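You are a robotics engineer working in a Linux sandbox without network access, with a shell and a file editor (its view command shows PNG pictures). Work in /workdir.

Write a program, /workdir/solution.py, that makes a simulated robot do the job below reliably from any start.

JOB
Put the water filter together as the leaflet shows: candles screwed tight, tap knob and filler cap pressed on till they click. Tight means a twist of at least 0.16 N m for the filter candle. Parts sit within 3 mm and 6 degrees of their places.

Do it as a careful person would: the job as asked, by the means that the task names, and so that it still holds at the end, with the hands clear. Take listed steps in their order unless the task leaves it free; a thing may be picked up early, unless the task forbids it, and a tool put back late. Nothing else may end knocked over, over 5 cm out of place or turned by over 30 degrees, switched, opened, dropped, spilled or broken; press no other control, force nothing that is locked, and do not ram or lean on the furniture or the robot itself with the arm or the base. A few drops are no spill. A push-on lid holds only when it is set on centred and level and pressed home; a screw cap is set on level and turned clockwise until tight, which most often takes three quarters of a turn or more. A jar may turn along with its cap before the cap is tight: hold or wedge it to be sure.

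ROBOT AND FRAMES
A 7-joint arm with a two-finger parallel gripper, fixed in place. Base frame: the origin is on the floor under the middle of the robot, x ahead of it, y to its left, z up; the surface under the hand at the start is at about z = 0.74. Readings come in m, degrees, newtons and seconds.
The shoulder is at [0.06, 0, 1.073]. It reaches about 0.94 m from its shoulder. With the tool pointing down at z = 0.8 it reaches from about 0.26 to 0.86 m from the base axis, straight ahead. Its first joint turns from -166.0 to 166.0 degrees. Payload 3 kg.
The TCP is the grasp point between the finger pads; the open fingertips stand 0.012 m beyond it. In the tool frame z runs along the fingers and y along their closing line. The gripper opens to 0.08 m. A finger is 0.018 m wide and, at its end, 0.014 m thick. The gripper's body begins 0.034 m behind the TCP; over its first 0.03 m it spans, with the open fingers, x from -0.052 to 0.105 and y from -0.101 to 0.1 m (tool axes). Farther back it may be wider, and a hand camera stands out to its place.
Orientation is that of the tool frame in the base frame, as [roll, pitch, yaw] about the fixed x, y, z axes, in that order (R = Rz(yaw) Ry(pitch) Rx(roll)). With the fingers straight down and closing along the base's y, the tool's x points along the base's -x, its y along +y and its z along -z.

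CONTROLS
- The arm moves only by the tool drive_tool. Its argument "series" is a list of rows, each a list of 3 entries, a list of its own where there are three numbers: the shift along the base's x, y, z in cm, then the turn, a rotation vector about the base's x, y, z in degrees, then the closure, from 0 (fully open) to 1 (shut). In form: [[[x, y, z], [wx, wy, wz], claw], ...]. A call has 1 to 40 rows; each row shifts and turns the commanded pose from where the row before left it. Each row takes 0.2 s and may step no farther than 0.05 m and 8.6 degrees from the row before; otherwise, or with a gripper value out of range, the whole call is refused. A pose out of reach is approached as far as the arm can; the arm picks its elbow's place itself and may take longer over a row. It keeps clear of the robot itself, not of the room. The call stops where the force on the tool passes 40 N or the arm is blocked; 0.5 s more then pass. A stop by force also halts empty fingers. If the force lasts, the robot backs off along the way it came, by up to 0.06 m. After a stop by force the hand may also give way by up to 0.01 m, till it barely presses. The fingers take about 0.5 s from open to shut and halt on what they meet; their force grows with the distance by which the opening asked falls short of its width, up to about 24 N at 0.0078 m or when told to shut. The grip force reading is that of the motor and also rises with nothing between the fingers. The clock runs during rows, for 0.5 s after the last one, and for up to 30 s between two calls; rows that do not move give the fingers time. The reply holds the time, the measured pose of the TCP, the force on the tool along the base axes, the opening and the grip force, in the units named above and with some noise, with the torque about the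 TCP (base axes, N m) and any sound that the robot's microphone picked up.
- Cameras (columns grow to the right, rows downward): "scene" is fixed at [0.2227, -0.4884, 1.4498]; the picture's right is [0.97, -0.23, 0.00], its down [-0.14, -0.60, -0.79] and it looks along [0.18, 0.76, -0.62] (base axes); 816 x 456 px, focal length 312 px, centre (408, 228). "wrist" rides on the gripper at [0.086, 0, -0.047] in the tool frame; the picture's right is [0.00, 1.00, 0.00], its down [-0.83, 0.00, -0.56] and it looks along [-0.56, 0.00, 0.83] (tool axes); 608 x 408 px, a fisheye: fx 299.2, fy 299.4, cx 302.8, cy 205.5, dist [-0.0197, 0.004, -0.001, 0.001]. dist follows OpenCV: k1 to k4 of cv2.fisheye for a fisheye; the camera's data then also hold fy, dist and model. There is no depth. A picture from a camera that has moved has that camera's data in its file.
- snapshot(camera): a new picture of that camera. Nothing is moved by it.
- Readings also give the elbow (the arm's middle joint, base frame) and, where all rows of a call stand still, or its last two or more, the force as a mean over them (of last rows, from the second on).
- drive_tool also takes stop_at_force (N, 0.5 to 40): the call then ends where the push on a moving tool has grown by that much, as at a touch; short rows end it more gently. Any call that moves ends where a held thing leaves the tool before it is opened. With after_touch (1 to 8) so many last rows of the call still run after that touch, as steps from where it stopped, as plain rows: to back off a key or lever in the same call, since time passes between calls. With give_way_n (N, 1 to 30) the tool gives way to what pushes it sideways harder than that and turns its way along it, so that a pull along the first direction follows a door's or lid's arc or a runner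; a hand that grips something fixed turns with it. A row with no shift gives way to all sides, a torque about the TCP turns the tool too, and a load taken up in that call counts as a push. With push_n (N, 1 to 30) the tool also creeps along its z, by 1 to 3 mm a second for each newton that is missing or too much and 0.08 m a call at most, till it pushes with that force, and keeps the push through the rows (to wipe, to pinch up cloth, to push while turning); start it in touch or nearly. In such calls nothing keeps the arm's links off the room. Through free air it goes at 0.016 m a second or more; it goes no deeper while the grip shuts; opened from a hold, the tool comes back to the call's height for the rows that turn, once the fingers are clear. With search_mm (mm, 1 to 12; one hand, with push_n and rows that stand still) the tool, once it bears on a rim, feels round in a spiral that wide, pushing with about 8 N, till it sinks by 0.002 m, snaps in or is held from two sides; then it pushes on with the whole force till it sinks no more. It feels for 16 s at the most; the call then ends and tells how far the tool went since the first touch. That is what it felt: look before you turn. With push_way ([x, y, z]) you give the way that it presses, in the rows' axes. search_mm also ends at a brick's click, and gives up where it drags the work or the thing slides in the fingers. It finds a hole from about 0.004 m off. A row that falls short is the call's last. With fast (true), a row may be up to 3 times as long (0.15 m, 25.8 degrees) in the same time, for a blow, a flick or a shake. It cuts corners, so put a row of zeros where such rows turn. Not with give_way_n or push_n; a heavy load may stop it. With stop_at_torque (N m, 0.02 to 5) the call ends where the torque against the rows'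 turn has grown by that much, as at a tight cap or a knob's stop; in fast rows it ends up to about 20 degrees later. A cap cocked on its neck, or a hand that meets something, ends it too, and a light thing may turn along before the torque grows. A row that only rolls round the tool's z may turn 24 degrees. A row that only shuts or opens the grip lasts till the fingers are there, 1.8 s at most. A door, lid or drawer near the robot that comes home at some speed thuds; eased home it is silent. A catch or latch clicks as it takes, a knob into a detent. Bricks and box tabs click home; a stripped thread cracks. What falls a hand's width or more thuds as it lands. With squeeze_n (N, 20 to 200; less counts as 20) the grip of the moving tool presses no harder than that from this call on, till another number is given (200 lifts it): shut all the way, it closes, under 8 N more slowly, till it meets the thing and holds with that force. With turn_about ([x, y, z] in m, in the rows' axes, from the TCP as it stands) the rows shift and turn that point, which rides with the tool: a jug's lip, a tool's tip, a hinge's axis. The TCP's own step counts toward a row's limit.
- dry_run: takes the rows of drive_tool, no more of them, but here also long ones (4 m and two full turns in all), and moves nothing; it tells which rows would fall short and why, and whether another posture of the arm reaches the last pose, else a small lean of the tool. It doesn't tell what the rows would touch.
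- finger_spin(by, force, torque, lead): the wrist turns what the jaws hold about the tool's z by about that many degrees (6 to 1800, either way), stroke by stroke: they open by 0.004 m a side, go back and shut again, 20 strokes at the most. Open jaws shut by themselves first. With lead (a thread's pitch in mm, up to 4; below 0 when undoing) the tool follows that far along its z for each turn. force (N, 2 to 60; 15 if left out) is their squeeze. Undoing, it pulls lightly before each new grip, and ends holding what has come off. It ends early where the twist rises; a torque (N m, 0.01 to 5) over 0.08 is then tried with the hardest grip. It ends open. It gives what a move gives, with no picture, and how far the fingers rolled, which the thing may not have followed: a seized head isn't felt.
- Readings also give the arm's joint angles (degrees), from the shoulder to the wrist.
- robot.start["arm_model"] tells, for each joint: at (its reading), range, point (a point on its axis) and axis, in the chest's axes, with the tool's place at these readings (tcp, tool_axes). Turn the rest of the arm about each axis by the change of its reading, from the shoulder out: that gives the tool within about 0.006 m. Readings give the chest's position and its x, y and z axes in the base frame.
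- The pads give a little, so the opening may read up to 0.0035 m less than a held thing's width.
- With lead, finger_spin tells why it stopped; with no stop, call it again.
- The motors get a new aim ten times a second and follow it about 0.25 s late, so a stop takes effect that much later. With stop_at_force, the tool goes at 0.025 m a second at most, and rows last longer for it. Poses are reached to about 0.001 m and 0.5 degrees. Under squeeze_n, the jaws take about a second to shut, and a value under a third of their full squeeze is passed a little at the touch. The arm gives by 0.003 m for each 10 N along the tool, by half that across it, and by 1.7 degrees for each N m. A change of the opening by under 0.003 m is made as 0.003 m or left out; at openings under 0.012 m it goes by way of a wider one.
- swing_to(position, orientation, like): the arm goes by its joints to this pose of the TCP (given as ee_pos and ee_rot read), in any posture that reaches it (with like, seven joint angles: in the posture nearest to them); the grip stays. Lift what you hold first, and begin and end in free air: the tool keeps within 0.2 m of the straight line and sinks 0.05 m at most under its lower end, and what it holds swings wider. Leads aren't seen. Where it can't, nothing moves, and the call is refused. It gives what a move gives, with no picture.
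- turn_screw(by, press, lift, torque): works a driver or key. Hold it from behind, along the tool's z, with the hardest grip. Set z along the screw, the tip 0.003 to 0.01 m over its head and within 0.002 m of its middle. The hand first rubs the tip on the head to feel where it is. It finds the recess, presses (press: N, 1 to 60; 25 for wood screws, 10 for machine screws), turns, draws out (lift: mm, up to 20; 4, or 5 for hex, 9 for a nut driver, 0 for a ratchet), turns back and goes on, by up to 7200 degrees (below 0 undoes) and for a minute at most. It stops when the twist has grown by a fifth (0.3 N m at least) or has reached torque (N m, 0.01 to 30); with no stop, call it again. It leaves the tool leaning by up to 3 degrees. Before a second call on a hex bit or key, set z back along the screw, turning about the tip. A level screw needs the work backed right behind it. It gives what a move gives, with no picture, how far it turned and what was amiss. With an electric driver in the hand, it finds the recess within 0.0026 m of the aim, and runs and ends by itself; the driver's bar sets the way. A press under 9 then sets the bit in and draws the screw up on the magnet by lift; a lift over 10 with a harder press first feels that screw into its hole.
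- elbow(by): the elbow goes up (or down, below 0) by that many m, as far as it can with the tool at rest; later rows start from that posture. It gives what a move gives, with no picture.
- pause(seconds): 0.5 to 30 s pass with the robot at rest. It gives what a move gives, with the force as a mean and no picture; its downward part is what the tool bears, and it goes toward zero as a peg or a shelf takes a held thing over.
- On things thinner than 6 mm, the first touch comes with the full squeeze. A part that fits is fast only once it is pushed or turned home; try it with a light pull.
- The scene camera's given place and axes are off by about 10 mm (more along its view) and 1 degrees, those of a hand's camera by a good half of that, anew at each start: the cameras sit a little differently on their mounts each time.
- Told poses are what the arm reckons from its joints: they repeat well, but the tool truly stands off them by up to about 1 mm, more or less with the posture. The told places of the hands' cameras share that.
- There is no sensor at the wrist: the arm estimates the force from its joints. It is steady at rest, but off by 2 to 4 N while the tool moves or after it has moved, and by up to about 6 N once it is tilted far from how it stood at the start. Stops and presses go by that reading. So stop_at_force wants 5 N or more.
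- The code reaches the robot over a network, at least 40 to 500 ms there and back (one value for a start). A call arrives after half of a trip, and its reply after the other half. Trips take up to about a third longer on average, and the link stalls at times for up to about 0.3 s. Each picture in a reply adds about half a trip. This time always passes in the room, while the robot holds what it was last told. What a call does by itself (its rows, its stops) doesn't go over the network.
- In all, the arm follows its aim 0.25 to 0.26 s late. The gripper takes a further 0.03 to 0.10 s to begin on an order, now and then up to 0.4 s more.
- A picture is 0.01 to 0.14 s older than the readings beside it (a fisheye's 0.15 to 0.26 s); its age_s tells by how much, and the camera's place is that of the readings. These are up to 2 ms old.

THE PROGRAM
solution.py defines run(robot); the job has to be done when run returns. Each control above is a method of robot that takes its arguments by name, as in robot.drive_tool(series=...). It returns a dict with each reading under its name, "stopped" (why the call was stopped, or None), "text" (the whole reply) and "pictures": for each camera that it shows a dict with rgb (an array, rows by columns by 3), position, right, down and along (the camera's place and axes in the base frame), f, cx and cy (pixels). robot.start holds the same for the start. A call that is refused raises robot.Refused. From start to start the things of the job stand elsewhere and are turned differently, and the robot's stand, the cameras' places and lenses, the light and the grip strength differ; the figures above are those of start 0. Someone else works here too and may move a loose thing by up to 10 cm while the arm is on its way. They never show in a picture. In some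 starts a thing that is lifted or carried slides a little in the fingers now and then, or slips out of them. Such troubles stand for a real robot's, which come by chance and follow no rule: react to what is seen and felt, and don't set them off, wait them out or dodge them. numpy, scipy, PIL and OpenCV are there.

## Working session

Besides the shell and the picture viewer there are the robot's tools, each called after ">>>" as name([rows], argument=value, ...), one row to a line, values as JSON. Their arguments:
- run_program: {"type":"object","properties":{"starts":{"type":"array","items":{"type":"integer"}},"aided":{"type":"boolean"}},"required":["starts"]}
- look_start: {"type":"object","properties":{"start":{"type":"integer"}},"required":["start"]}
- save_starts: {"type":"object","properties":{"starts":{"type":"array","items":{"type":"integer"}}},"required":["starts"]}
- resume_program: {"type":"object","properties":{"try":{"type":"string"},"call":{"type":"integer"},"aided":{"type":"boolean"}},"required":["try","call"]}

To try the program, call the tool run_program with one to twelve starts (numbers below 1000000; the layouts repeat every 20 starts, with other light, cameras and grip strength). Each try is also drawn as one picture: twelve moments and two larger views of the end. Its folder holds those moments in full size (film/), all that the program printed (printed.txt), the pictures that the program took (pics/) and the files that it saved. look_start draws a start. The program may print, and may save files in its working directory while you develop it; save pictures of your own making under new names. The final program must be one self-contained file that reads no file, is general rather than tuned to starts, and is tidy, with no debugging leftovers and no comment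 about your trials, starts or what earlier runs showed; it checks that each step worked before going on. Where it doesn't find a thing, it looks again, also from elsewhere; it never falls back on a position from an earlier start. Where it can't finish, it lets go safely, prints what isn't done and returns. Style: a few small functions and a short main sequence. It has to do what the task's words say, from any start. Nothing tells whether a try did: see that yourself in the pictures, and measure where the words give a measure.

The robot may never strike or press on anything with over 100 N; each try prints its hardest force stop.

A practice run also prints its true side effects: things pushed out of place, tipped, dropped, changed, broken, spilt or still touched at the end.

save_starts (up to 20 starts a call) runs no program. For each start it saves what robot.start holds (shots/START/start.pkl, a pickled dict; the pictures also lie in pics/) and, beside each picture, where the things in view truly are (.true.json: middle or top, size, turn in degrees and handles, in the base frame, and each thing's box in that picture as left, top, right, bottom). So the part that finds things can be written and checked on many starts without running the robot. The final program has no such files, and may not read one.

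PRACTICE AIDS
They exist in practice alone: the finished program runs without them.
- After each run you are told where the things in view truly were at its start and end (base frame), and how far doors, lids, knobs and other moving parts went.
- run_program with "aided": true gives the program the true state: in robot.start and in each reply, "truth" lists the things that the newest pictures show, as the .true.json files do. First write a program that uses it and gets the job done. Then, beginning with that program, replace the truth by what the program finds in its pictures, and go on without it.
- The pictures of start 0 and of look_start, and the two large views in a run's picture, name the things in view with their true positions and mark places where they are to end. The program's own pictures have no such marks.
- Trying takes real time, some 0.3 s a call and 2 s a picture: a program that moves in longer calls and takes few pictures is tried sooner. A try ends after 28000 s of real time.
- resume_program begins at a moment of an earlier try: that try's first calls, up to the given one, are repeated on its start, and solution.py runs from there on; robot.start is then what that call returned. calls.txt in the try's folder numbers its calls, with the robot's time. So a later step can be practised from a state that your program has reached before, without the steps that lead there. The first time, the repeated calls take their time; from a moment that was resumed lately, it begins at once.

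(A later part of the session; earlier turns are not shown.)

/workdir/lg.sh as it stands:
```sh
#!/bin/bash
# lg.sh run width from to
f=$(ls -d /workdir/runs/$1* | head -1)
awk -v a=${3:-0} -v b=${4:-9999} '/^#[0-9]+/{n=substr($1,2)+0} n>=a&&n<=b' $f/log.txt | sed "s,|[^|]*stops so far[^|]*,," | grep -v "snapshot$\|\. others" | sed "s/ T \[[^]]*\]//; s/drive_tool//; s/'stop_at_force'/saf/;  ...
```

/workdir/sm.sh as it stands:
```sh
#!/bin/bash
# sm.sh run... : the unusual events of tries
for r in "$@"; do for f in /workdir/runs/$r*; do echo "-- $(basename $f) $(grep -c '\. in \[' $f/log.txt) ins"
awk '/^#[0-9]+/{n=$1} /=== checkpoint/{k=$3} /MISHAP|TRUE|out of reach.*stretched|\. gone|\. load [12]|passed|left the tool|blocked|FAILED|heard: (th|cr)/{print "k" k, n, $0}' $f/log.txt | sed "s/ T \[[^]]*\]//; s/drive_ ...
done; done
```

>>> run_program(starts=[28,29,30,31,32,33,34,35,36,37,38,39], aided=true)

```text
start 28: the program ran to its end; ended at 1269 s after 408 calls; force stops 0; side effects: none; picture: runs/024_start28/film.png
truly, at the start (base frame, m): drip dish middle [0.291, 0.5, 0.747], turned -42.0 degrees; drip grid middle [0.373, 0.419, 0.749], turned -33.0 degrees; clear lower tank middle [0.206, 0.681, 0.79], turned -39.0 degrees; mineral cartridge middle [0.317, 0.59, 0.778], turned -63.0 degrees; blue upper tank middle [0.4, 0.793, 0.778], turned -71.0 degrees; red sealing washer middle [0.546, 0.33, 0.744], turned -49.0 degrees; red sealing washer middle [0.507, 0.271, 0.744], turned -13.0 degrees; red sealing washer middle [0.617, 0.317, 0.744], turned -21.0 degrees; filter cover middle [0.762, 0.395, 0.762], turned -36.0 degrees; green filler sieve middle [0.441, 0.336, 0.755], turned -58.0 degrees; blue tap knob middle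 [0.625, 0.193, 0.749], turned -42.0 degrees; filter candle middle [0.573, 0.416, 0.777], turned -43.0 degrees; filter candle middle [0.618, 0.46, 0.777], turned -61.0 degrees; filter candle middle [0.701, 0.299, 0.777], turned -61.0 degrees; blue filler cap middle [0.557, 0.226, 0.754], turned -46.0 degrees
truly, at the end (base frame, m): drip dish middle [0.447, 0.503, 0.754], turned -45.0 degrees; drip grid middle [0.447, 0.503, 0.76], turned -45.0 degrees; clear lower tank middle [0.494, 0.551, 0.874], turned -45.0 degrees; mineral cartridge middle [0.515, 0.573, 0.866], turned -113.0 degrees; blue upper tank middle [0.515, 0.572, 0.95], turned -45.0 degrees; filter cover middle [0.514, 0.572, 1.003], turned -45.0 degrees; green filler sieve middle [0.514, 0.573, 1.02], turned -48.0 degrees; blue tap knob middle [0.446, 0.503, 0.871], turned 78.0 degrees; blue filler cap middle [0.514, 0.573, 1.044], turned -15.0 degrees
DONE

start 29: the program ran to its end; ended at 1001 s after 367 calls; force stops 0; side effects: none; picture: runs/024_start29/film.png
truly, at the start (base frame, m): drip dish middle [0.575, 0.098, 0.747], turned -81.0 degrees; drip grid middle [0.56, -0.023, 0.749], turned -101.0 degrees; clear lower tank middle [0.656, 0.359, 0.79], turned -89.0 degrees; mineral cartridge middle [0.625, 0.193, 0.778], turned -70.0 degrees; blue upper tank middle [0.852, 0.279, 0.778], turned -84.0 degrees; red sealing washer middle [0.712, -0.129, 0.744], turned -104.0 degrees; red sealing washer middle [0.654, -0.184, 0.744], turned -93.0 degrees; red sealing washer middle [0.651, -0.264, 0.744], turned -87.0 degrees; filter cover middle [0.842, -0.272, 0.762], turned -87.0 degrees; green filler sieve middle [0.545, -0.138, 0.755], turned -98.0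 degrees; blue tap knob middle [0.602, -0.352, 0.749], turned -98.0 degrees; filter candle middle [0.775, -0.126, 0.777], turned -94.0 degrees; filter candle middle [0.737, -0.229, 0.777], turned -98.0 degrees; filter candle middle [0.674, -0.339, 0.777], turned -77.0 degrees; blue filler cap middle [0.566, -0.247, 0.754], turned -86.0 degrees
truly, at the end (base frame, m): drip dish middle [0.671, 0.04, 0.754], turned -90.0 degrees; drip grid middle [0.671, 0.041, 0.76], turned -89.0 degrees; clear lower tank middle [0.739, 0.04, 0.874], turned -90.0 degrees; mineral cartridge middle [0.769, 0.04, 0.866], turned -109.0 degrees; blue upper tank middle [0.769, 0.039, 0.95], turned -89.0 degrees; filter cover middle [0.843, -0.27, 0.762], turned -83.0 degrees; green filler sieve middle [0.545, -0.138, 0.755], turned -98.0 degrees; blue tap knob middle [0.672, 0.039, 0.871], turned 32.0 degrees; filter candle middle [0.769, 0.099, 0.961], turned -142.0 degrees; filter candle middle [0.769, 0.039, 0.961], turned 36.0 degrees; blue filler cap middle [0.566, -0.247, 0.754], turned -86.0 degrees
FAILED Trouble("the cover doesn't go into its seat")

start 30: the program ran to its end; ended at 438 s after 213 calls; force stops 0; side effects: none; picture: runs/024_start30/film.png
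truly, at the start (base frame, m): drip dish middle [0.33, 0.451, 0.747], turned -50.0 degrees; drip grid middle [0.42, 0.358, 0.749], turned -61.0 degrees; clear lower tank middle [0.177, 0.674, 0.79], turned -39.0 degrees; mineral cartridge middle [0.258, 0.535, 0.778], turned -21.0 degrees; blue upper tank middle [0.407, 0.808, 0.778], turned -66.0 degrees; red sealing washer middle [0.583, 0.373, 0.744], turned -42.0 degrees; red sealing washer middle [0.619, 0.298, 0.744], turned -48.0 degrees; red sealing washer middle [0.708, 0.27, 0.744], turned -73.0 degrees; filter cover middle [0.761, 0.475, 0.762], turned -46.0 degrees; green filler sieve middle [0.498, 0.304, 0.755], turned -40.0 degrees; blue tap knob middle [0.682, 0.155, 0.749], turned -71.0 degrees; filter candle middle [0.602, 0.436, 0.777], turned -35.0 degrees; filter candle middle [0.665, 0.342, 0.777], turned -42.0 degrees; filter candle middle [0.761, 0.32, 0.777], turned -36.0 degrees; blue filler cap middle [0.545, 0.227, 0.754], turned -49.0 degrees; filter stand middle [0.488, 0.545, 0.785], turned -45.0 degrees
truly, at the end (base frame, m): drip dish middle [0.447, 0.504, 0.754], turned -45.0 degrees; drip grid middle [0.446, 0.505, 0.76], turned -45.0 degrees; clear lower tank middle [0.494, 0.551, 0.874], turned -45.0 degrees; mineral cartridge middle [0.516, 0.573, 0.866], turned -31.0 degrees; blue upper tank middle [0.404, 0.798, 0.778], turned -67.0 degrees; red sealing washer middle [0.583, 0.373, 0.744], turned -42.0 degrees; red sealing washer middle [0.619, 0.298, 0.744], turned -48.0 degrees; red sealing washer middle [0.708, 0.27, 0.744], turned -73.0 degrees; filter cover middle [0.761, 0.475, 0.762], turned -46.0 degrees; green filler sieve middle [0.498, 0.304, 0.755], turned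 -40.0 degrees; blue tap knob middle [0.447, 0.504, 0.871], turned 39.0 degrees; filter candle middle [0.145, 0.626, 0.777], turned -25.0 degrees; filter candle middle [0.665, 0.342, 0.777], turned -42.0 degrees; filter candle middle [0.761, 0.32, 0.777], turned -36.0 degrees; blue filler cap middle [0.545, 0.227, 0.754], turned -49.0 degrees; filter stand middle [0.488, 0.545, 0.785], turned -45.0 degrees
FAILED Trouble("the upper tank doesn't go into its seat")

start 31: the program ran to its end; ended at 931 s after 327 calls; force stops 0; side effects: none; picture: runs/024_start31/film.png
truly, at the start (base frame, m): drip dish middle [0.337, 0.47, 0.747], turned -40.0 degrees; drip grid middle [0.429, 0.405, 0.749], turned -46.0 degrees; clear lower tank middle [0.183, 0.679, 0.79], turned -40.0 degrees; mineral cartridge middle [0.275, 0.548, 0.778], turned -33.0 degrees; blue upper tank middle [0.418, 0.823, 0.778], turned -21.0 degrees; red sealing washer middle [0.532, 0.343, 0.744], turned -32.0 degrees; red sealing washer middle [0.579, 0.319, 0.744], turned -46.0 degrees; red sealing washer middle [0.739, 0.267, 0.744], turned -36.0 degrees; filter cover middle [0.782, 0.397, 0.762], turned -37.0 degrees; green filler sieve middle [0.464, 0.32, 0.755], turned -48.0 degrees; blue tap knob middle [0.661, 0.196, 0.749], turned -72.0 degrees; filter candle middle [0.593, 0.384, 0.777], turned -54.0 degrees; filter candle middle [0.669, 0.507, 0.777], turned -18.0 degrees; filter candle middle [0.687, 0.306, 0.777], turned -77.0 degrees; blue filler cap middle [0.545, 0.243, 0.754], turned -75.0 degrees
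truly, at the end (base frame, m): drip dish middle [0.447, 0.504, 0.754], turned -45.0 degrees; drip grid middle [0.447, 0.504, 0.76], turned -46.0 degrees; clear lower tank middle [0.494, 0.551, 0.874], turned -45.0 degrees; mineral cartridge middle [0.515, 0.572, 0.866], turned -54.0 degrees; blue upper tank middle [0.516, 0.572, 0.95], turned -46.0 degrees; filter cover middle [0.516, 0.573, 1.003], turned -46.0 degrees; green filler sieve middle [0.516, 0.574, 1.02], turned -38.0 degrees; blue tap knob middle [0.446, 0.504, 0.871], turned 38.0 degrees; blue filler cap middle [0.516, 0.574, 1.044], turned -56.0 degrees
DONE

start 32: the program ran to its end; ended at 1070 s after 408 calls; force stops 0; side effects: none; picture: runs/024_start32/film.png
truly, at the start (base frame, m): drip dish middle [0.335, 0.482, 0.747], turned -38.0 degrees; drip grid middle [0.407, 0.381, 0.749], turned -23.0 degrees; clear lower tank middle [0.231, 0.689, 0.79], turned -42.0 degrees; mineral cartridge middle [0.247, 0.52, 0.778], turned -34.0 degrees; blue upper tank middle [0.398, 0.83, 0.778], turned -17.0 degrees; red sealing washer middle [0.562, 0.369, 0.744], turned -47.0 degrees; red sealing washer middle [0.713, 0.312, 0.744], turned -23.0 degrees; red sealing washer middle [0.594, 0.298, 0.744], turned -74.0 degrees; filter cover middle [0.727, 0.461, 0.762], turned -48.0 degrees; green filler sieve middle [0.483, 0.297, 0.755], turned -37.0 degrees; blue tap knob middle [0.683, 0.174, 0.749], turned -70.0 degrees; filter candle middle [0.588, 0.432, 0.777], turned -34.0 degrees; filter candle middle [0.635, 0.349, 0.777], turned -76.0 degrees; filter candle middle [0.735, 0.245, 0.777], turned -66.0 degrees; blue filler cap middle [0.54, 0.238, 0.754],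 turned -43.0 degrees; filter stand middle [0.488, 0.545, 0.785], turned -45.0 degrees
truly, at the end (base frame, m): drip dish middle [0.446, 0.504, 0.754], turned -46.0 degrees; drip grid middle [0.445, 0.504, 0.76], turned -46.0 degrees; clear lower tank middle [0.494, 0.551, 0.874], turned -45.0 degrees; mineral cartridge middle [0.516, 0.572, 0.866], turned -45.0 degrees; blue upper tank middle [0.515, 0.573, 0.95], turned -46.0 degrees; filter cover middle [0.515, 0.573, 1.003], turned -46.0 degrees; green filler sieve middle [0.515, 0.574, 1.02], turned -48.0 degrees; blue tap knob middle [0.446, 0.504, 0.871], turned -90.0 degrees; blue filler cap middle [0.515, 0.574, 1.044], turned 18.0 degrees; filter stand middle [0.488, 0.545, 0.785], turned -45.0 degrees
DONE

start 33: the program ran to its end; ended at 1048 s after 358 calls; force stops 0; side effects: none; picture: runs/024_start33/film.png
truly, at the start (base frame, m): drip dish middle [0.328, 0.476, 0.747], turned -38.0 degrees; drip grid middle [0.393, 0.407, 0.749], turned -43.0 degrees; clear lower tank middle [0.2, 0.694, 0.79], turned -58.0 degrees; mineral cartridge middle [0.26, 0.531, 0.778], turned -40.0 degrees; blue upper tank middle [0.431, 0.808, 0.778], turned -48.0 degrees; red sealing washer middle [0.547, 0.356, 0.744], turned -38.0 degrees; red sealing washer middle [0.679, 0.298, 0.744], turned -31.0 degrees; red sealing washer middle [0.634, 0.238, 0.744], turned -52.0 degrees; filter cover middle [0.72, 0.429, 0.762], turned -41.0 degrees; green filler sieve middle [0.485, 0.303, 0.755], turned -73.0 degrees; blue tap knob middle [0.698, 0.221, 0.749], turned -20.0 degrees; filter candle middle [0.572, 0.411, 0.777], turned -37.0 degrees; filter candle middle [0.628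, 0.355, 0.777], turned -29.0 degrees; filter candle middle [0.752, 0.258, 0.777], turned -39.0 degrees; blue filler cap middle [0.543, 0.227, 0.754], turned -53.0 degrees; filter stand middle [0.488, 0.544, 0.785], turned -45.0 degrees
truly, at the end (base frame, m): drip dish middle [0.446, 0.504, 0.754], turned -45.0 degrees; drip grid middle [0.446, 0.504, 0.76], turned -45.0 degrees; clear lower tank middle [0.494, 0.551, 0.874], turned -45.0 degrees; mineral cartridge middle [0.515, 0.573, 0.866], turned -51.0 degrees; blue upper tank middle [0.515, 0.572, 0.95], turned -45.0 degrees; filter cover middle [0.515, 0.572, 1.003], turned -45.0 degrees; green filler sieve middle [0.514, 0.573, 1.02], turned -64.0 degrees; blue tap knob middle [0.447, 0.504, 0.871], turned 49.0 degrees; blue filler cap middle [0.514, 0.573, 1.044], turned -23.0 degrees; filter stand middle [0.488, 0.544, 0.785], turned -45.0 degrees
DONE

start 34: the program ran to its end; ended at 1033 s after 387 calls; force stops 0; side effects: none; picture: runs/024_start34/film.png
truly, at the start (base frame, m): drip dish middle [0.328, 0.478, 0.747], turned -40.0 degrees; drip grid middle [0.402, 0.394, 0.749], turned -60.0 degrees; clear lower tank middle [0.193, 0.695, 0.79], turned -54.0 degrees; mineral cartridge middle [0.267, 0.534, 0.778], turned -55.0 degrees; blue upper tank middle [0.373, 0.813, 0.778], turned -65.0 degrees; red sealing washer middle [0.519, 0.369, 0.744], turned -40.0 degrees; red sealing washer middle [0.583, 0.394, 0.744], turned -44.0 degrees; red sealing washer middle [0.667, 0.232, 0.744], turned -46.0 degrees; filter cover middle [0.774, 0.376, 0.762], turned -52.0 degrees; green filler sieve middle [0.483, 0.304, 0.755], turned -43.0 degrees; blue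 tap knob middle [0.722, 0.197, 0.749], turned -52.0 degrees; filter candle middle [0.62, 0.455, 0.777], turned -28.0 degrees; filter candle middle [0.644, 0.351, 0.777], turned -35.0 degrees; filter candle middle [0.71, 0.289, 0.777], turned -41.0 degrees; blue filler cap middle [0.552, 0.248, 0.754], turned -35.0 degrees; filter stand middle [0.488, 0.544, 0.785], turned -45.0 degrees
truly, at the end (base frame, m): drip dish middle [0.446, 0.504, 0.754], turned -45.0 degrees; drip grid middle [0.445, 0.504, 0.76], turned -45.0 degrees; clear lower tank middle [0.494, 0.551, 0.874], turned -45.0 degrees; mineral cartridge middle [0.515, 0.572, 0.866], turned -65.0 degrees; blue upper tank middle [0.515, 0.573, 0.95], turned -46.0 degrees; filter cover middle [0.514, 0.573, 1.003], turned -46.0 degrees; green filler sieve middle [0.513, 0.573, 1.02], turned -53.0 degrees; blue tap knob middle [0.446, 0.504, 0.871], turned 47.0 degrees; blue filler cap middle [0.513, 0.573, 1.044], turned -15.0 degrees; filter stand middle [0.488, 0.544, 0.785], turned -45.0 degrees
DONE

start 35: the program ran to its end; ended at 613 s after 234 calls; force stops 0; side effects: none; picture: runs/024_start35/film.png
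truly, at the start (base frame, m): drip dish middle [0.359, 0.472, 0.747], turned -44.0 degrees; drip grid middle [0.416, 0.359, 0.749], turned -53.0 degrees; clear lower tank middle [0.276, 0.65, 0.79], turned -46.0 degrees; mineral cartridge middle [0.23, 0.533, 0.778], turned -30.0 degrees; blue upper tank middle [0.367, 0.842, 0.778], turned -47.0 degrees; red sealing washer middle [0.557, 0.362, 0.744], turned -34.0 degrees; red sealing washer middle [0.585, 0.305, 0.744], turned -65.0 degrees; red sealing washer middle [0.662, 0.245, 0.744], turned -57.0 degrees; filter cover middle [0.766, 0.419, 0.762], turned -55.0 degrees; green filler sieve middle [0.493, 0.3, 0.755], turned -42.0 degrees; blue tap knob middle [0.614, 0.198, 0.749], turned -31.0 degrees; filter candle middle [0.605, 0.41, 0.777], turned -60.0 degrees; filter candle middle [0.66, 0.359, 0.777], turned -63.0 degrees; filter candle middle [0.737, 0.28, 0.777], turned -29.0 degrees; blue filler cap middle [0.55, 0.238, 0.754], turned -33.0 degrees; filter stand middle [0.488, 0.545, 0.785], turned -45.0 degrees
truly, at the end (base frame, m): drip dish middle [0.446, 0.504, 0.754], turned -44.0 degrees; drip grid middle [0.446, 0.504, 0.76], turned -44.0 degrees; clear lower tank middle [0.495, 0.551, 0.874], turned -45.0 degrees; mineral cartridge middle [0.516, 0.573, 0.866], turned -60.0 degrees; blue upper tank middle [0.278, 0.661, 0.778], turned -15.0 degrees; red sealing washer middle [0.279, 0.661, 0.748], turned 53.0 degrees; red sealing washer middle [0.337, 0.646, 0.748], turned -114.0 degrees; filter cover middle [0.766, 0.419, 0.762], turned -55.0 degrees; green filler sieve middle [0.493, 0.3, 0.755], turned -42.0 degrees; blue tap knob middle [0.447, 0.504, 0.871], turned 71.0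 degrees; filter candle middle [0.22, 0.676, 0.789], turned -49.0 degrees; filter candle middle [0.66, 0.359, 0.777], turned -63.0 degrees; filter candle middle [0.737, 0.28, 0.777], turned -29.0 degrees; blue filler cap middle [0.55, 0.238, 0.754], turned -33.0 degrees; filter stand middle [0.488, 0.545, 0.785], turned -45.0 degrees
FAILED Trouble("a filter candle doesn't get tight")

start 36: the program ran to its end; ended at 1044 s after 360 calls; force stops 0; side effects: none; picture: runs/024_start36/film.png
truly, at the start (base frame, m): drip dish middle [0.34, 0.463, 0.747], turned -51.0 degrees; drip grid middle [0.437, 0.373, 0.749], turned -52.0 degrees; clear lower tank middle [0.205, 0.704, 0.79], turned -44.0 degrees; mineral cartridge middle [0.255, 0.558, 0.778], turned -47.0 degrees; blue upper tank middle [0.339, 0.842, 0.778], turned -19.0 degrees; red sealing washer middle [0.534, 0.359, 0.744], turned -42.0 degrees; red sealing washer middle [0.617, 0.459, 0.744], turned -7.0 degrees; red sealing washer middle [0.683, 0.232, 0.744], turned -23.0 degrees; filter cover middle [0.772, 0.387, 0.762], turned -36.0 degrees; green filler sieve middle [0.492, 0.308, 0.755], turned -45.0 degrees; blue tap knob middle [0.741, 0.185, 0.749], turned -57.0 degrees; filter candle middle [0.594, 0.38, 0.777], turned -50.0 degrees; filter candle middle [0.66, 0.346, 0.777], turned -15.0 degrees; filter candle middle [0.741, 0.269, 0.777], turned -29.0 degrees; blue filler cap middle [0.556, 0.232, 0.754], turned -41.0 degrees
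truly, at the end (base frame, m): drip dish middle [0.447, 0.504, 0.754], turned -45.0 degrees; drip grid middle [0.447, 0.504, 0.76], turned -45.0 degrees; clear lower tank middle [0.493, 0.551, 0.874], turned -45.0 degrees; blue upper tank middle [0.514, 0.573, 0.95], turned -45.0 degrees; filter cover middle [0.514, 0.573, 1.003], turned -45.0 degrees; green filler sieve middle [0.514, 0.574, 1.02], turned -35.0 degrees; blue tap knob middle [0.446, 0.504, 0.871], turned 54.0 degrees; blue filler cap middle [0.514, 0.574, 1.044], turned -21.0 degrees
DONE

start 37: the program ran to its end; ended at 537 s after 239 calls; force stops 0; side effects: none; picture: runs/024_start37/film.png
truly, at the start (base frame, m): drip dish middle [0.35, 0.472, 0.747], turned -36.0 degrees; drip grid middle [0.437, 0.385, 0.749], turned -49.0 degrees; clear lower tank middle [0.21, 0.717, 0.79], turned -42.0 degrees; mineral cartridge middle [0.254, 0.545, 0.778], turned -68.0 degrees; blue upper tank middle [0.373, 0.801, 0.778], turned -56.0 degrees; red sealing washer middle [0.524, 0.364, 0.744], turned -75.0 degrees; red sealing washer middle [0.581, 0.329, 0.744], turned -43.0 degrees; red sealing washer middle [0.678, 0.303, 0.744], turned -21.0 degrees; filter cover middle [0.756, 0.458, 0.762], turned -39.0 degrees; green filler sieve middle [0.492, 0.303, 0.755], turned -46.0 degrees; blue tap knob middle [0.629, 0.188, 0.749], turned -53.0 degrees; filter candle middle [0.594, 0.429, 0.777], turned -57.0 degrees; filter candle middle [0.637, 0.376, 0.777], turned -61.0 degrees; filter candle middle [0.722, 0.236, 0.777], turned -27.0 degrees; blue filler cap middle [0.566, 0.217, 0.754], turned -44.0 degrees; filter stand middle [0.488, 0.544, 0.785], turned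 -45.0 degrees
truly, at the end (base frame, m): drip dish middle [0.446, 0.504, 0.754], turned -45.0 degrees; drip grid middle [0.446, 0.504, 0.76], turned -45.0 degrees; clear lower tank middle [0.495, 0.551, 0.874], turned -45.0 degrees; mineral cartridge middle [0.515, 0.572, 0.866], turned -78.0 degrees; blue upper tank middle [0.366, 0.781, 0.778], turned -56.0 degrees; red sealing washer middle [0.524, 0.364, 0.744], turned -75.0 degrees; red sealing washer middle [0.581, 0.329, 0.744], turned -43.0 degrees; red sealing washer middle [0.678, 0.303, 0.744], turned -21.0 degrees; filter cover middle [0.756, 0.458, 0.762], turned -39.0 degrees; green filler sieve middle [0.492, 0.303, 0.755], turned -46.0 degrees; blue tap knob middle [0.447, 0.504, 0.871], turned 37.0 degrees; filter candle middle [0.251, 0.54, 0.777], turned -17.0 degrees; filter candle middle [0.176, 0.657, 0.777], turned 9.0 degrees; filter candle middle [0.722, 0.236, 0.777], turned -27.0 degrees; blue filler cap middle [0.566, 0.217, 0.754], turned -44.0 degrees; filter stand middle [0.488, 0.544, 0.785], turned -45.0 degrees
FAILED Trouble("the upper tank doesn't go into its seat")

start 38: the program ran to its end; ended at 659 s after 277 calls; force stops 0; side effects: none; picture: runs/024_start38/film.png
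truly, at the start (base frame, m): drip dish middle [0.335, 0.477, 0.747], turned -66.0 degrees; drip grid middle [0.437, 0.388, 0.749], turned -42.0 degrees; clear lower tank middle [0.201, 0.675, 0.79], turned -61.0 degrees; mineral cartridge middle [0.256, 0.536, 0.778], turned -49.0 degrees; blue upper tank middle [0.351, 0.816, 0.778], turned -43.0 degrees; red sealing washer middle [0.52, 0.365, 0.744], turned -59.0 degrees; red sealing washer middle [0.7, 0.313, 0.744], turned -52.0 degrees; red sealing washer middle [0.613, 0.283, 0.744], turned -28.0 degrees; filter cover middle [0.72, 0.428, 0.762], turned -45.0 degrees; green filler sieve middle [0.483, 0.308, 0.755], turned -45.0 degrees; blue tap knob middle [0.631, 0.16, 0.749], turned -52.0 degrees; filter candle middle [0.594, 0.417, 0.777], turned -46.0 degrees; filter candle middle [0.646, 0.349, 0.777], turned -62.0 degrees; filter candle middle [0.72, 0.243, 0.777], turned -33.0 degrees; blue filler cap middle [0.558, 0.244, 0.754], turned -46.0 degrees
truly, at the end (base frame, m): drip dish middle [0.447, 0.503, 0.754], turned -45.0 degrees; drip grid middle [0.447, 0.503, 0.76], turned -45.0 degrees; clear lower tank middle [0.495, 0.551, 0.874], turned -45.0 degrees; blue upper tank middle [0.516, 0.572, 0.95], turned -45.0 degrees; red sealing washer middle [0.559, 0.529, 0.92], turned 152.0 degrees; red sealing washer middle [0.516, 0.571, 0.92], turned 51.0 degrees; filter cover middle [0.72, 0.428, 0.762], turned -45.0 degrees; green filler sieve middle [0.483, 0.308, 0.755], turned -45.0 degrees; blue tap knob middle [0.448, 0.504, 0.871], turned 28.0 degrees; filter candle middle [0.153, 0.636, 0.777], turned -11.0 degrees; filter candle middle [0.474, 0.614, 0.961], turned -37.0 degrees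; filter candle middle [0.72, 0.243, 0.777], turned -33.0 degrees; blue filler cap middle [0.558, 0.244, 0.754], turned -46.0 degrees
FAILED Trouble("a filter candle doesn't get tight")

start 39: the program ran to its end; ended at 1120 s after 345 calls; force stops 0; side effects: none; picture: runs/024_start39/film.png
truly, at the start (base frame, m): drip dish middle [0.326, 0.436, 0.747], turned -44.0 degrees; drip grid middle [0.411, 0.375, 0.749], turned -52.0 degrees; clear lower tank middle [0.19, 0.67, 0.79], turned -56.0 degrees; mineral cartridge middle [0.263, 0.529, 0.778], turned -62.0 degrees; blue upper tank middle [0.361, 0.836, 0.778], turned -23.0 degrees; red sealing washer middle [0.533, 0.37, 0.744], turned -52.0 degrees; red sealing washer middle [0.678, 0.296, 0.744], turned -33.0 degrees; red sealing washer middle [0.599, 0.316, 0.744], turned -45.0 degrees; filter cover middle [0.749, 0.537, 0.762], turned -39.0 degrees; green filler sieve middle [0.479, 0.299, 0.755], turned -52.0 degrees; blue tap knob middle [0.716, 0.257, 0.749], turned -12.0 degrees; filter candle middle [0.624, 0.398, 0.777], turned -45.0 degrees; filter candle middle [0.731, 0.383, 0.777], turned -8.0 degrees; filter candle middle [0.769, 0.298, 0.777], turned -46.0 degrees; blue filler cap middle [0.548, 0.25, 0.754], turned -34.0 degrees; filter stand middle [0.488, 0.544, 0.785], turned -45.0 degrees
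truly, at the end (base frame, m): drip dish middle [0.446, 0.504, 0.754], turned -45.0 degrees; drip grid middle [0.446, 0.504, 0.76], turned -46.0 degrees; clear lower tank middle [0.494, 0.551, 0.874], turned -45.0 degrees; mineral cartridge middle [0.516, 0.572, 0.866], turned -73.0 degrees; blue upper tank middle [0.516, 0.572, 0.95], turned -45.0 degrees; filter cover middle [0.515, 0.572, 1.003], turned -45.0 degrees; green filler sieve middle [0.515, 0.572, 1.02], turned -61.0 degrees; blue tap knob middle [0.447, 0.504, 0.871], turned 57.0 degrees; blue filler cap middle [0.515, 0.572, 1.044], turned -3.0 degrees; filter stand middle [0.488, 0.544, 0.785], turned -45.0 degrees
DONE
```

```bash
cd /workdir && W=150 N=7 ./sm.sh 024
```

```text
-- 024_start28 15 ins
k3 #78 . MISHAP knob m0.00 S [345. -191.5 -0.] H [-0.6 -0.2 20.4] err [0.1 -0.5 -1.2] tilt 0
k3 #89 . MISHAP knob m0.00 S [345.3 -191.4 0.] H [0.2 0.5 19.6] err [0.4 -0.7 -1.2] tilt 0
k3 #105 . MISHAP knob m0.00 S [345.2 -191. 0.] H [-0.1 0.3 19.8] err [0.5 -0.3 -1.2] tilt 0
k3 #116 . MISHAP knob m0.00 S [345. -191.6 0.] H [0.4 -0.4 19.4] err [0. -0.6 -1.2] tilt 0
k3 #127 . MISHAP knob m0.00 S [345.2 -191.7 0.] H [0.5 -0.7 19.7] err [0.1 -0.8 -1.2] tilt 0
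k3 #139 . MISHAP knob m0.00 S [345.3 -191.5 0.] H [-1.1 -0. 19.8] err [0.3 -0.8 -1.2] tilt 0
-- 024_start29 23 ins
k3 #83 . MISHAP knob m0.00 S [392.9 -166.1 -0.] H [-0.2 0.7 20.1] err [-0. -1.4 0.1] tilt 0
k6 #182 . TRUE SLIDE red sealing washer [-0.5 0.7 1.8] tilt 1 at [0.768 0.097 0.967]
k12 #359 FAILED Traceback (most recent call last):
-- 024_start30 15 ins
k5 #205 FAILED Traceback (most recent call last):
-- 024_start31 15 ins
k8 #192 . load 2 3.5 px washer m0.78 S [375.5 -59. 29.3] H [-2.2 0.5 17.5] err [1.2 -3.1 -3.1] tilt 2
-- 024_start32 16 ins
k8 #198 #198 {} t395 p [0.6882, 0.3457, 1.0276] F [-1.4, -1.8, 1.3] o27.5 heard: thud|stopped in row 13: the held thing left the tool; the commanded p
k8 #199 . TRUE SLIDE red sealing washer [9.8 1.7 240.1] tilt 53 at [0.694 0.335 0.775]
k8 #199 . MISHAP washer m0.00 S [283.5 -37.4 271.4] H [0.4 -0. 16.5] err [-5.5 10.4 240.1] tilt 53
k8 #200 #200 {} t397 p [0.6881, 0.345, 1.1021] F [-1.1, -3.3, 1.9] o27.5 |heard: thud
k10 #276 . MISHAP candle m0.00 S [-287. -188.8 -0.] H [-3. 9.2 72.6] err [-46.1 -91.6 -0.2] tilt 0
k10 #294 . TRUE SLIDE filter candle [-0.2 0.9 3.7] tilt 1 at [0.517 0.572 0.995]
k14 #376 #376 {} t1006 p [0.5392, 0.2388, 1.0737] F [-0.2, -0.7, -0.5] o0.0 heard: thud|stopped in row 10: the held thing left the tool; the commanded
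-- 024_start33 16 ins
k0 #40 . MISHAP dish m0.00 S [-59.5 -197.2 -0.] H [-10.3 -43.8 21.6] err [9.2 -82.7 -0.3] tilt 0
k7 #197 . TRUE SLIDE red sealing washer [2. -1.5 -0.3] tilt 1 at [0.513 0.572 0.97]
-- 024_start34 16 ins
k3 #79 . MISHAP knob m0.00 S [410.3 -118.8 0.] H [0.5 -0.6 19.3] err [-0.6 1.2 -0.9] tilt 0
k7 #187 . MISHAP washer m0.00 S [171. -72.1 0.] H [-5.1 -5.3 16.3] err [-67.7 4.4 -0.9] tilt 0
k7 #205 . load 2 1.3 px washer m0.80 S [-2.2 0.5 198.7] H [-2.9 0. 19.4] err [-0.7 3.1 -3.2] tilt 1
k8 #243 . load 2 1.4 px washer m0.72 S [57.1 -223.9 28.7] H [-2.6 -0.1 17.9] err [-0.7 2.5 -3.2] tilt 1
-- 024_start35 10 ins
k5 #138 . load 2 4.5 px tank m0.73 S [-1.4 2.1 208.8] H [-0.1 -45.9 62.3] err [0.1 0.7 0.8] tilt 1
k9 #224 FAILED Traceback (most recent call last):
k9 #229 . TRUE SLIDE filter candle [-4.7 0. 2.3] tilt 9 at [0.215 0.68 0.814]
k9 #229 . load 2 9.9 px candle m0.48 S [-291.3 -137.3 40.9] H [-7.5 1.5 71.3] err [-0.2 0.1 3.8] tilt 9
-- 024_start36 15 ins
k0 #24 . MISHAP dish m0.00 S [-46.2 -201.4 -0.] H [4.3 38.8 74.7] err [0.2 -0.7 -1.] tilt 0
-- 024_start37 15 ins
k5 #124 . MISHAP candle m0.00 S [157. -39.2 0.] H [6.6 -6.5 72.7] err [-38.3 57.7 0.] tilt 0
k5 #231 FAILED Traceback (most recent call last):
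-- 024_start38 12 ins
k2 #65 . MISHAP tank m0.00 S [-286.3 -121. 29.9] H [0.1 -47.6 83.4] err [1.9 2.2 24.3] tilt 4
k9 #245 . TRUE SLIDE filter candle [0.2 0.2 5.6] tilt 0 at [0.473 0.615 0.994]
k9 #250 . TRUE SLIDE filter candle [-4.6 0.9 -0.1] tilt 10 at [0.469 0.62 0.995]
k9 #250 . load 2 10.4 px candle m0.48 S [-69.2 0.5 223.5] H [-6.5 2.8 73.2] err [-0.4 0. 5.1] tilt 10
k9 #255 . TRUE SLIDE filter candle [-5. 0.7 -1.1] tilt 10 at [0.473 0.619 0.996]
k9 #255 . load 2 4.9 px candle m0.48 S [-65.7 2.7 221.5] H [-12.8 3.8 74.7] err [-1.2 0.6 2.2] tilt 10
k9 #258 . TRUE SLIDE filter candle [2.8 0.7 1.4] tilt 2 at [0.475 0.611 0.972]
-- 024_start39 15 ins
```

```bash
cd /workdir && ./lg.sh 024_start28 170 72 78; ./lg.sh 024_start28 170 100 105; ./lg.sh 024_start29 170 80 83;  ./lg.sh 024_start34 170 76 79; echo; ./lg.sh 024_start36 170 20 24; echo;  ./lg.sh 024_start38 170 58 72
```

```text
 . seated [-0.1 0.7 0.3] 0.1 tank m0.78 S [-0.2 0.6 84.3] up [-0. -0.1] yaw 0.1 H [0. -46.5 132.8] err [0.3 0.1 -1.] tilt 0
#73 {} t178 p [0.4833, 0.5394, 0.9558] F [-0.1, 0.3, 0.0] o15.0 
=== checkpoint 3 call 73 cpu 25
#74 {} t187 p [0.6267, 0.192, 0.8424] F [-0.4, -0.2, 0.4] o45.0 
 . confirm rival 0.71 knob m0.71 S [345. -191.3 -0.] up [0. -0.] yaw -0.1 H [0.8 -0.8 103.6] err [0.3 -0.4 -1.2] tilt 0
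#76 {saf: 6} t193 p [0.6247, 0.1922, 0.7602] F [-0.9, 0.7, 0.8] o45.0 
#77 {saf: 6} t196 p [0.625, 0.1932, 0.7592] F [-0.2, 0.7, -0.1] o45.0 
 . confirm rival 0.44 knob m0.44 S [345. -191.5 -0.] up [0. -0.] yaw -0.1 H [-0.6 -0.2 20.4] err [0.1 -0.5 -1.2] tilt 0
 . MISHAP knob m0.00 S [345. -191.5 -0.] up [0. -0.] yaw -0.1 H [-0.6 -0.2 20.4] err [0.1 -0.5 -1.2] tilt 0
#100 elbow {'by': 0.2} t263 p [0.6248, 0.1897, 0.8431] F [-1.0, 1.1, -0.7] o45.0 OOR: row 1
#101 {} t265 p [0.6247, 0.1898, 0.8431] F [-1.1, 1.1, -0.8] o45.0 
 . confirm rival 0.69 knob m0.70 S [345.2 -191.2 0.] up [0. 0.] yaw -0.0 H [2.2 2.2 104.3] err [0.5 -0.4 -1.2] tilt 0
#103 {saf: 6} t271 p [0.6244, 0.1935, 0.7589] F [-0.1, 0.0, 0.3] o45.0 
#104 {saf: 6} t274 p [0.6252, 0.1925, 0.7586] F [-0.3, 0.2, 0.7] o45.0 
 . confirm rival 0.44 knob m0.45 S [345.2 -191. 0.] up [-0. 0.] yaw -0.0 H [-0.1 0.3 19.8] err [0.5 -0.3 -1.2] tilt 0
 . MISHAP knob m0.00 S [345.2 -191. 0.] up [-0. 0.] yaw -0.0 H [-0.1 0.3 19.8] err [0.5 -0.3 -1.2] tilt 0
#80 {} t176 p [0.5996, -0.3535, 0.8439] F [-0.1, 0.6, 2.0] o44.9 
 . confirm rival 0.69 knob m0.69 S [392.8 -166. -0.] up [0. -0.] yaw -0.0 H [1.1 2. 103.8] err [0.1 -1.3 0.1] tilt 0
#82 {saf: 6} t182 p [0.6014, -0.3529, 0.7602] F [1.5, 0.1, 0.7] o44.9 
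 . confirm rival 0.40 knob m0.41 S [392.9 -166.1 -0.] up [0. -0.] yaw -0.0 H [-0.2 0.7 20.1] err [-0. -1.4 0.1] tilt 0
 . MISHAP knob m0.00 S [392.9 -166.1 -0.] up [0. -0.] yaw -0.0 H [-0.2 0.7 20.1] err [-0. -1.4 0.1] tilt 0
#76 {} t157 p [0.7202, 0.1961, 0.8432] F [-0.2, 0.7, 0.6] o44.9 
 . confirm rival 0.66 knob m0.67 S [410.8 -118.7 0.] up [-0. -0.] yaw -0.1 H [0.1 2.5 104.1] err [-0.2 0.8 -0.9] tilt 0
#78 {saf: 6} t162 p [0.7221, 0.1982, 0.7584] F [1.0, 0.7, 3.0] o44.9 
 . confirm rival 0.42 knob m0.43 S [410.3 -118.8 0.] up [-0. -0.] yaw -0.1 H [0.5 -0.6 19.3] err [-0.6 1.2 -0.9] tilt 0
 . MISHAP knob m0.00 S [410.3 -118.8 0.] up [-0. -0.] yaw -0.1 H [0.5 -0.6 19.3] err [-0.6 1.2 -0.9] tilt 0

#20 {} t61 p [0.3544, 0.4246, 0.8669] F [-1.8, 3.1, -0.9] o14.3 
#21 elbow {'by': 0.2} t63 p [0.3545, 0.4245, 0.8668] F [-1.0, -0.1, -2.4] o14.3 OOR: row 1
#22 {} t64 p [0.3544, 0.4245, 0.8668] F [-0.8, -0.1, -2.7] o14.3 
 . confirm rival 0.80 dish m0.80 S [-46.2 -201.4 -0.] up [0. -0.] yaw -5.8 H [14.2 38.9 127.5] err [0.2 -0.7 -1.] tilt 0
#24 {saf: 6} t68 p [0.3554, 0.4252, 0.8131] F [-0.8, 3.5, -0.3] o14.3  14: FORCE
 . MISHAP dish m0.00 S [-46.2 -201.4 -0.] up [0. -0.] yaw -5.8 H [4.3 38.8 74.7] err [0.2 -0.7 -1.] tilt 0

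#58 {} t128 p [0.4361, 0.4952, 0.8256] F [1.5, 0.3, -1.2] o77.5 
=== checkpoint 2 call 58 cpu 22
#59 {} t133 p [0.1869, 0.6669, 0.8983] F [-0.5, 1.1, -2.5] o26.8 
 . confirm rival 0.75 tank m0.75 S [-286.3 -121.3 0.] up [-0. -0.] yaw -16.4 H [-0.6 -45.3 158.6] err [-0.8 0.2 -0.2] tilt 0
#61 {saf: 6} t138 p [0.1852, 0.6667, 0.8236] F [0.8, 2.6, -2.0] o26.8 
 . confirm rival 0.04 tank m0.70 S [-286.1 -121.6 0.] up [-0. -0.] yaw -16.4 H [0.2 -46.8 83.9] err [-0.9 -0.1 -0.2] tilt 0
 . joint tank m0.72 S [-286.2 -121.4 0.] up [-0. -0.] yaw -16.4 H [0.1 -46.9 83.9] err [-0.7 0.1 -0.2] tilt 0
#63 {} t141 p [0.1853, 0.6667, 0.8236] F [0.9, 2.3, -0.3] o2.9 
#64 {} t143 p [0.1851, 0.6668, 0.8531] F [1.0, 2.2, -2.7] o2.6 
 . load 0 2.3 px tank m0.10 S [-286.3 -121. 29.9] up [-0.2 -0.7] yaw -16.4 H [0.1 -47.6 83.4] err [1.9 2.2 24.3] tilt 4
 . MISHAP tank m0.00 S [-286.3 -121. 29.9] up [-0.2 -0.7] yaw -16.4 H [0.1 -47.6 83.4] err [1.9 2.2 24.3] tilt 4
#66 {} t145 p [0.1863, 0.6659, 0.8632] F [0.1, -1.1, -3.3] o2.6 
 . load 0 4.7 px tank m0.06 S [-284. -124.1 39.5] up [-0.6 1.8] yaw -16.3 H [1.6 -44.7 83.9] err [2.6 2.2 25.] tilt 4
#68 {saf: 5} t147 p [0.1856, 0.667, 0.8475] F [1.5, 1.3, -1.8] o2.6  6: FORCE
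#69 {} t148 p [0.1856, 0.667, 0.8475] F [2.0, 1.4, -1.7] o14.6 
#70 {} t150 p [0.1856, 0.6662, 0.8969] F [2.8, 1.0, 0.4] o14.6 
#71 {} t153 p [0.1859, 0.6665, 0.9724] F [1.3, 0.3, -2.1] o14.6 
#72 {} t158 p [0.208, 0.6831, 0.9292] F [1.5, 0.4, -0.6] o79.8 
```

```bash
cd /workdir && ./lg.sh 024_start30 170 124 146; echo; ./lg.sh 024_start35 170 112 142
```

```text
#124 {} t266 p [0.1449, 0.6251, 0.8513] F [0.3, 0.6, -0.3] o22.5 
#125 elbow {'by': 0.2} t267 p [0.1445, 0.625, 0.8521] F [0.9, -1.3, -2.2] o22.5 OOR: row 1
#126 {} t268 p [0.1446, 0.6248, 0.8518] F [0.9, -1.2, -2.0] o22.5 
 . load 0 0.2 px candle m0.63 S [-299.3 -224.6 39.3] up [-0.4 -0.5] yaw 9.8 H [0.1 0.7 72.5] err [-0.1 -0.1 0.3] tilt 1
#128 {saf: 5} t272 p [0.1448, 0.6258, 0.8131] F [0.3, -0.8, 0.6] o22.5  12: FORCE
#129 {} t273 p [0.1448, 0.6258, 0.8131] F [-0.1, -0.6, -0.2] o28.5 
#130 {} t275 p [0.1446, 0.6261, 0.863] F [0.0, -0.9, -2.2] o28.5 
#131 {} t279 p [0.367, 0.7868, 0.8764] F [1.2, -1.9, -0.5] o31.5 
 . confirm rival 0.85 tank m0.85 S [-244. 90. 0.] up [-0. -0.] yaw -21.5 H [34. -30.1 136.4] err [0. 0.2 0.] tilt 0
#133 {saf: 6} t284 p [0.3651, 0.7864, 0.8013] F [1.7, -2.4, 1.2] o31.5 
 . confirm rival 0.70 tank m0.68 S [-244.6 90.2 0.] up [-0. -0.] yaw -21.5 H [14.1 -40.5 64.4] err [-0.3 0.8 0.] tilt 0
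 . joint tank m0.77 S [-244. 90. 0.] up [-0. -0.] yaw -21.5 H [14.7 -40.5 64.3] err [-0. 0.2 0.] tilt 0
#135 {} t287 p [0.3649, 0.7861, 0.8008] F [1.7, -2.7, 0.6] o2.9 
#136 {} t289 p [0.3652, 0.7866, 0.831] F [0.8, -1.2, -4.4] o2.9 
 . load 0 2.3 px tank m0.61 S [-242.8 96. 34.4] up [-2.3 -5.7] yaw -21.7 H [12.6 -47. 60.4] err [0.3 1. 0.2] tilt 6
#138 {} t295 p [0.4858, 0.537, 1.012] F [-0.6, -0.8, -1.8] o2.9 
 . load 0 0.4 px tank m0.66 S [-0.1 0.9 210.1] up [-0.5 -0.2] yaw -0.4 H [12.6 -47. 60.5] err [-1.1 0.8 0.2] tilt 1
 . base tank m0.63 S [1.5 -10.2 84.] up [-0. 0.] yaw -6.3 H [47.7 -36.3 181.7] err [-7.7 -6. 0.] tilt 0
#140 {saf: 6} t298 p [0.4762, 0.5315, 0.9881] F [1.8, -0.5, -1.9] o2.9 
#141 {saf: 6} t301 p [0.4763, 0.5311, 0.988] F [1.1, -1.9, -0.6] o2.9 
 . load 0 0.3 px tank m0.66 S [2.1 -10. 186.1] up [-0.2 -0.1] yaw -6.5 H [12.5 -47. 60.5] err [-1. 0.5 0.1] tilt 1
#143 {saf: 5} t303 p [0.4765, 0.5314, 0.9856] F [0.9, -1.9, -1.2] o2.9  4: FORCE
 . in [0.5 0.2 11.6] tank m0.00 S [2. -9.6 183.7] up [-0.1 -0.1] yaw -6.5 H [12.5 -46.9 60.5] err [-0.8 0.8 -0.3] tilt 0
#144 {} t305 p [0.4753, 0.5311, 1.0123] F [0.1, -1.5, -3.7] o2.9 
 . load 0 1.0 px tank m0.64 S [1. -10.6 210.4] up [-0.2 -0.1] yaw -6.5 H [12.1 -47. 60.6] err [-1.2 0.8 -0.6] tilt 1
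 . base tank m0.00 S [-1.7 -6.5 84.] up [-0. 0.] yaw -4.9 H [43.1 -51.7 183.1] err [-6.9 -1.6 0.] tilt 0
#146 {saf: 6} t308 p [0.4765, 0.5302, 0.9879] F [-0.1, -0.6, -1.1] o2.9 

 . load 0 0.2 px cartridge m0.62 S [-0.7 0. 99.8] up [0.2 0.1] yaw -30.0 H [0.5 0.5 72.8] err [0.1 -0.8 0.3] tilt 0
#113 {saf: 5} t242 p [0.515, 0.5733, 0.9012] F [1.6, 0.8, 1.2] o15.0  6: FORCE
 . in [0.3 -0.2 0.6] cartridge m0.00 S [-0.5 -0.2 88.3] up [0.1 0.1] yaw -30.0 H [0.6 0.4 72.9] err [0. -0. 0.8] tilt 0
#114 {} t244 p [0.515, 0.5733, 0.9012] F [1.8, 0.8, 1.3] o21.0 
#115 {} t246 p [0.5145, 0.5731, 0.9515] F [2.2, 0.7, -0.4] o21.0 
 . seated [1. 0. 0.7] 0.8 cartridge m0.67 S [0.3 -0. 88.4] up [-0.7 -0.4] yaw 0.0 H [1.3 -0.5 123.] err [0.1 -0.3 1.] tilt 0
#117 {} t247 p [0.5145, 0.5731, 0.9513] F [2.2, 0.8, -0.3] o21.0 
=== checkpoint 5 call 117 cpu 27
#118 {} t253 p [0.6056, 0.4124, 0.8874] F [2.6, 1.2, 2.5] o45.0 
 . confirm rival 0.80 candle m0.80 S [177.7 -52. 0.] up [-0. -0.] yaw -0.0 H [1.7 2.7 147.3] err [-0.8 0.2 0.1] tilt 0
#120 {saf: 6} t258 p [0.6042, 0.4107, 0.8141] F [2.5, 0.2, 1.9] o45.0 
 . confirm rival 0.71 candle m0.71 S [177.7 -52.3 0.] up [-0. -0.] yaw -0.0 H [0.6 0.7 74.] err [-1. 0.1 0.1] tilt 0
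 . joint candle m0.74 S [177.7 -52.1 0.] up [-0. -0.] yaw -0.0 H [0.6 0.5 74.] err [-0.9 0.2 0.1] tilt 0
#122 {} t260 p [0.6042, 0.4106, 0.8143] F [2.0, -0.4, 1.3] o23.1 
#123 {} t262 p [0.6041, 0.4103, 0.8444] F [0.1, -0.1, 0.8] o23.1 
 . load 0 0.4 px candle m0.62 S [178. -52.4 30.2] up [-0.1 0.2] yaw -0.3 H [0.4 0.1 74.1] err [-0.8 -0.1 0.3] tilt 0
#125 {} t270 p [0.2175, 0.6793, 0.8547] F [3.8, 0.1, 1.5] o23.1 
 . load 0 0.1 px candle m0.63 S [-286.3 -134.9 40.6] up [0.5 -0.4] yaw 29.7 H [0.4 0. 74.1] err [-0.3 -0.5 -0.4] tilt 1
#127 {saf: 5} t273 p [0.2181, 0.6778, 0.8141] F [0.7, -0.8, 3.5] o23.1  12: FORCE
#128 {} t274 p [0.2181, 0.6778, 0.8141] F [0.9, -0.4, 2.9] o29.1 
#129 {} t276 p [0.2184, 0.6775, 0.8639] F [3.9, -0.5, 1.8] o29.1 
#130 {} t279 p [0.3336, 0.8128, 0.8768] F [1.8, -1.0, 1.8] o32.1 
 . confirm rival 0.84 tank m0.84 S [-296.4 85. -0.] up [-0. -0.] yaw -1.9 H [0.9 15.2 142.9] err [-0.9 0.5 0.] tilt 0
#132 {saf: 6} t285 p [0.3324, 0.8109, 0.802] F [1.8, 0.8, 2.5] o32.1 
 . confirm rival 0.73 tank m0.76 S [-296.3 84.9 -0.] up [-0. -0.] yaw -1.9 H [0.5 -17. 75.4] err [-0.8 0.3 0.] tilt 0
 . joint tank m0.81 S [-296.4 85. -0.] up [-0. -0.] yaw -1.9 H [0.4 -17. 75.4] err [-0.9 0.5 0.] tilt 0
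#134 {} t288 p [0.3319, 0.811, 0.8012] F [0.2, 1.4, 2.2] o3.0 
#135 {} t290 p [0.3314, 0.8107, 0.8321] F [1.0, 0.4, 0.2] o3.0 
 . load 0 3.2 px tank m0.56 S [-296.6 104.3 56.3] up [-0.9 -22.7] yaw -1.9 H [-0.1 -46. 59.7] err [-1.5 -1. 3.2] tilt 24
#137 {} t295 p [0.483, 0.5416, 1.0102] F [1.9, 0.4, -1.6] o3.0 
 . load 0 0.6 px tank m0.58 S [-1.3 2. 211.6] up [0.1 -0.3] yaw -0.3 H [-0.1 -45.8 59.5] err [-0.2 0.9 3.6] tilt 1
 . load 2 4.5 px tank m0.73 S [-1.4 2.1 208.8] up [0.6 -0.3] yaw -0.4 H [-0.1 -45.9 62.3] err [0.1 0.7 0.8] tilt 1
 . base tank m0.61 S [-1.5 0.8 84.] up [-0. -0.] yaw 0.6 H [1. -42.2 187.] err [0. 1.1 0.1] tilt 0
#139 {saf: 6} t298 p [0.4829, 0.5413, 0.9877] F [3.0, 2.3, -1.5] o3.0 
#140 {saf: 6} t301 p [0.4826, 0.541, 0.9877] F [3.7, 0.1, -0.3] o3.0 
 . load 0 0.1 px tank m0.73 S [-1.6 1.2 186.1] up [0.1 -0.2] yaw 0.7 H [-0.1 -45.9 62.3] err [0.2 0.6 1.1] tilt 1
#142 {saf: 5} t303 p [0.4815, 0.5401, 0.9752] F [3.0, 1.8, -1.4] o3.0  6: FORCE
 . in [-0.8 -0.9 1.5] tank m0.00 S [-1.5 -0.4 173.5] up [0.1 -0.] yaw 0.5 H [-0. -45.7 62.4] err [-0.8 0.5 0.6] tilt 1
```

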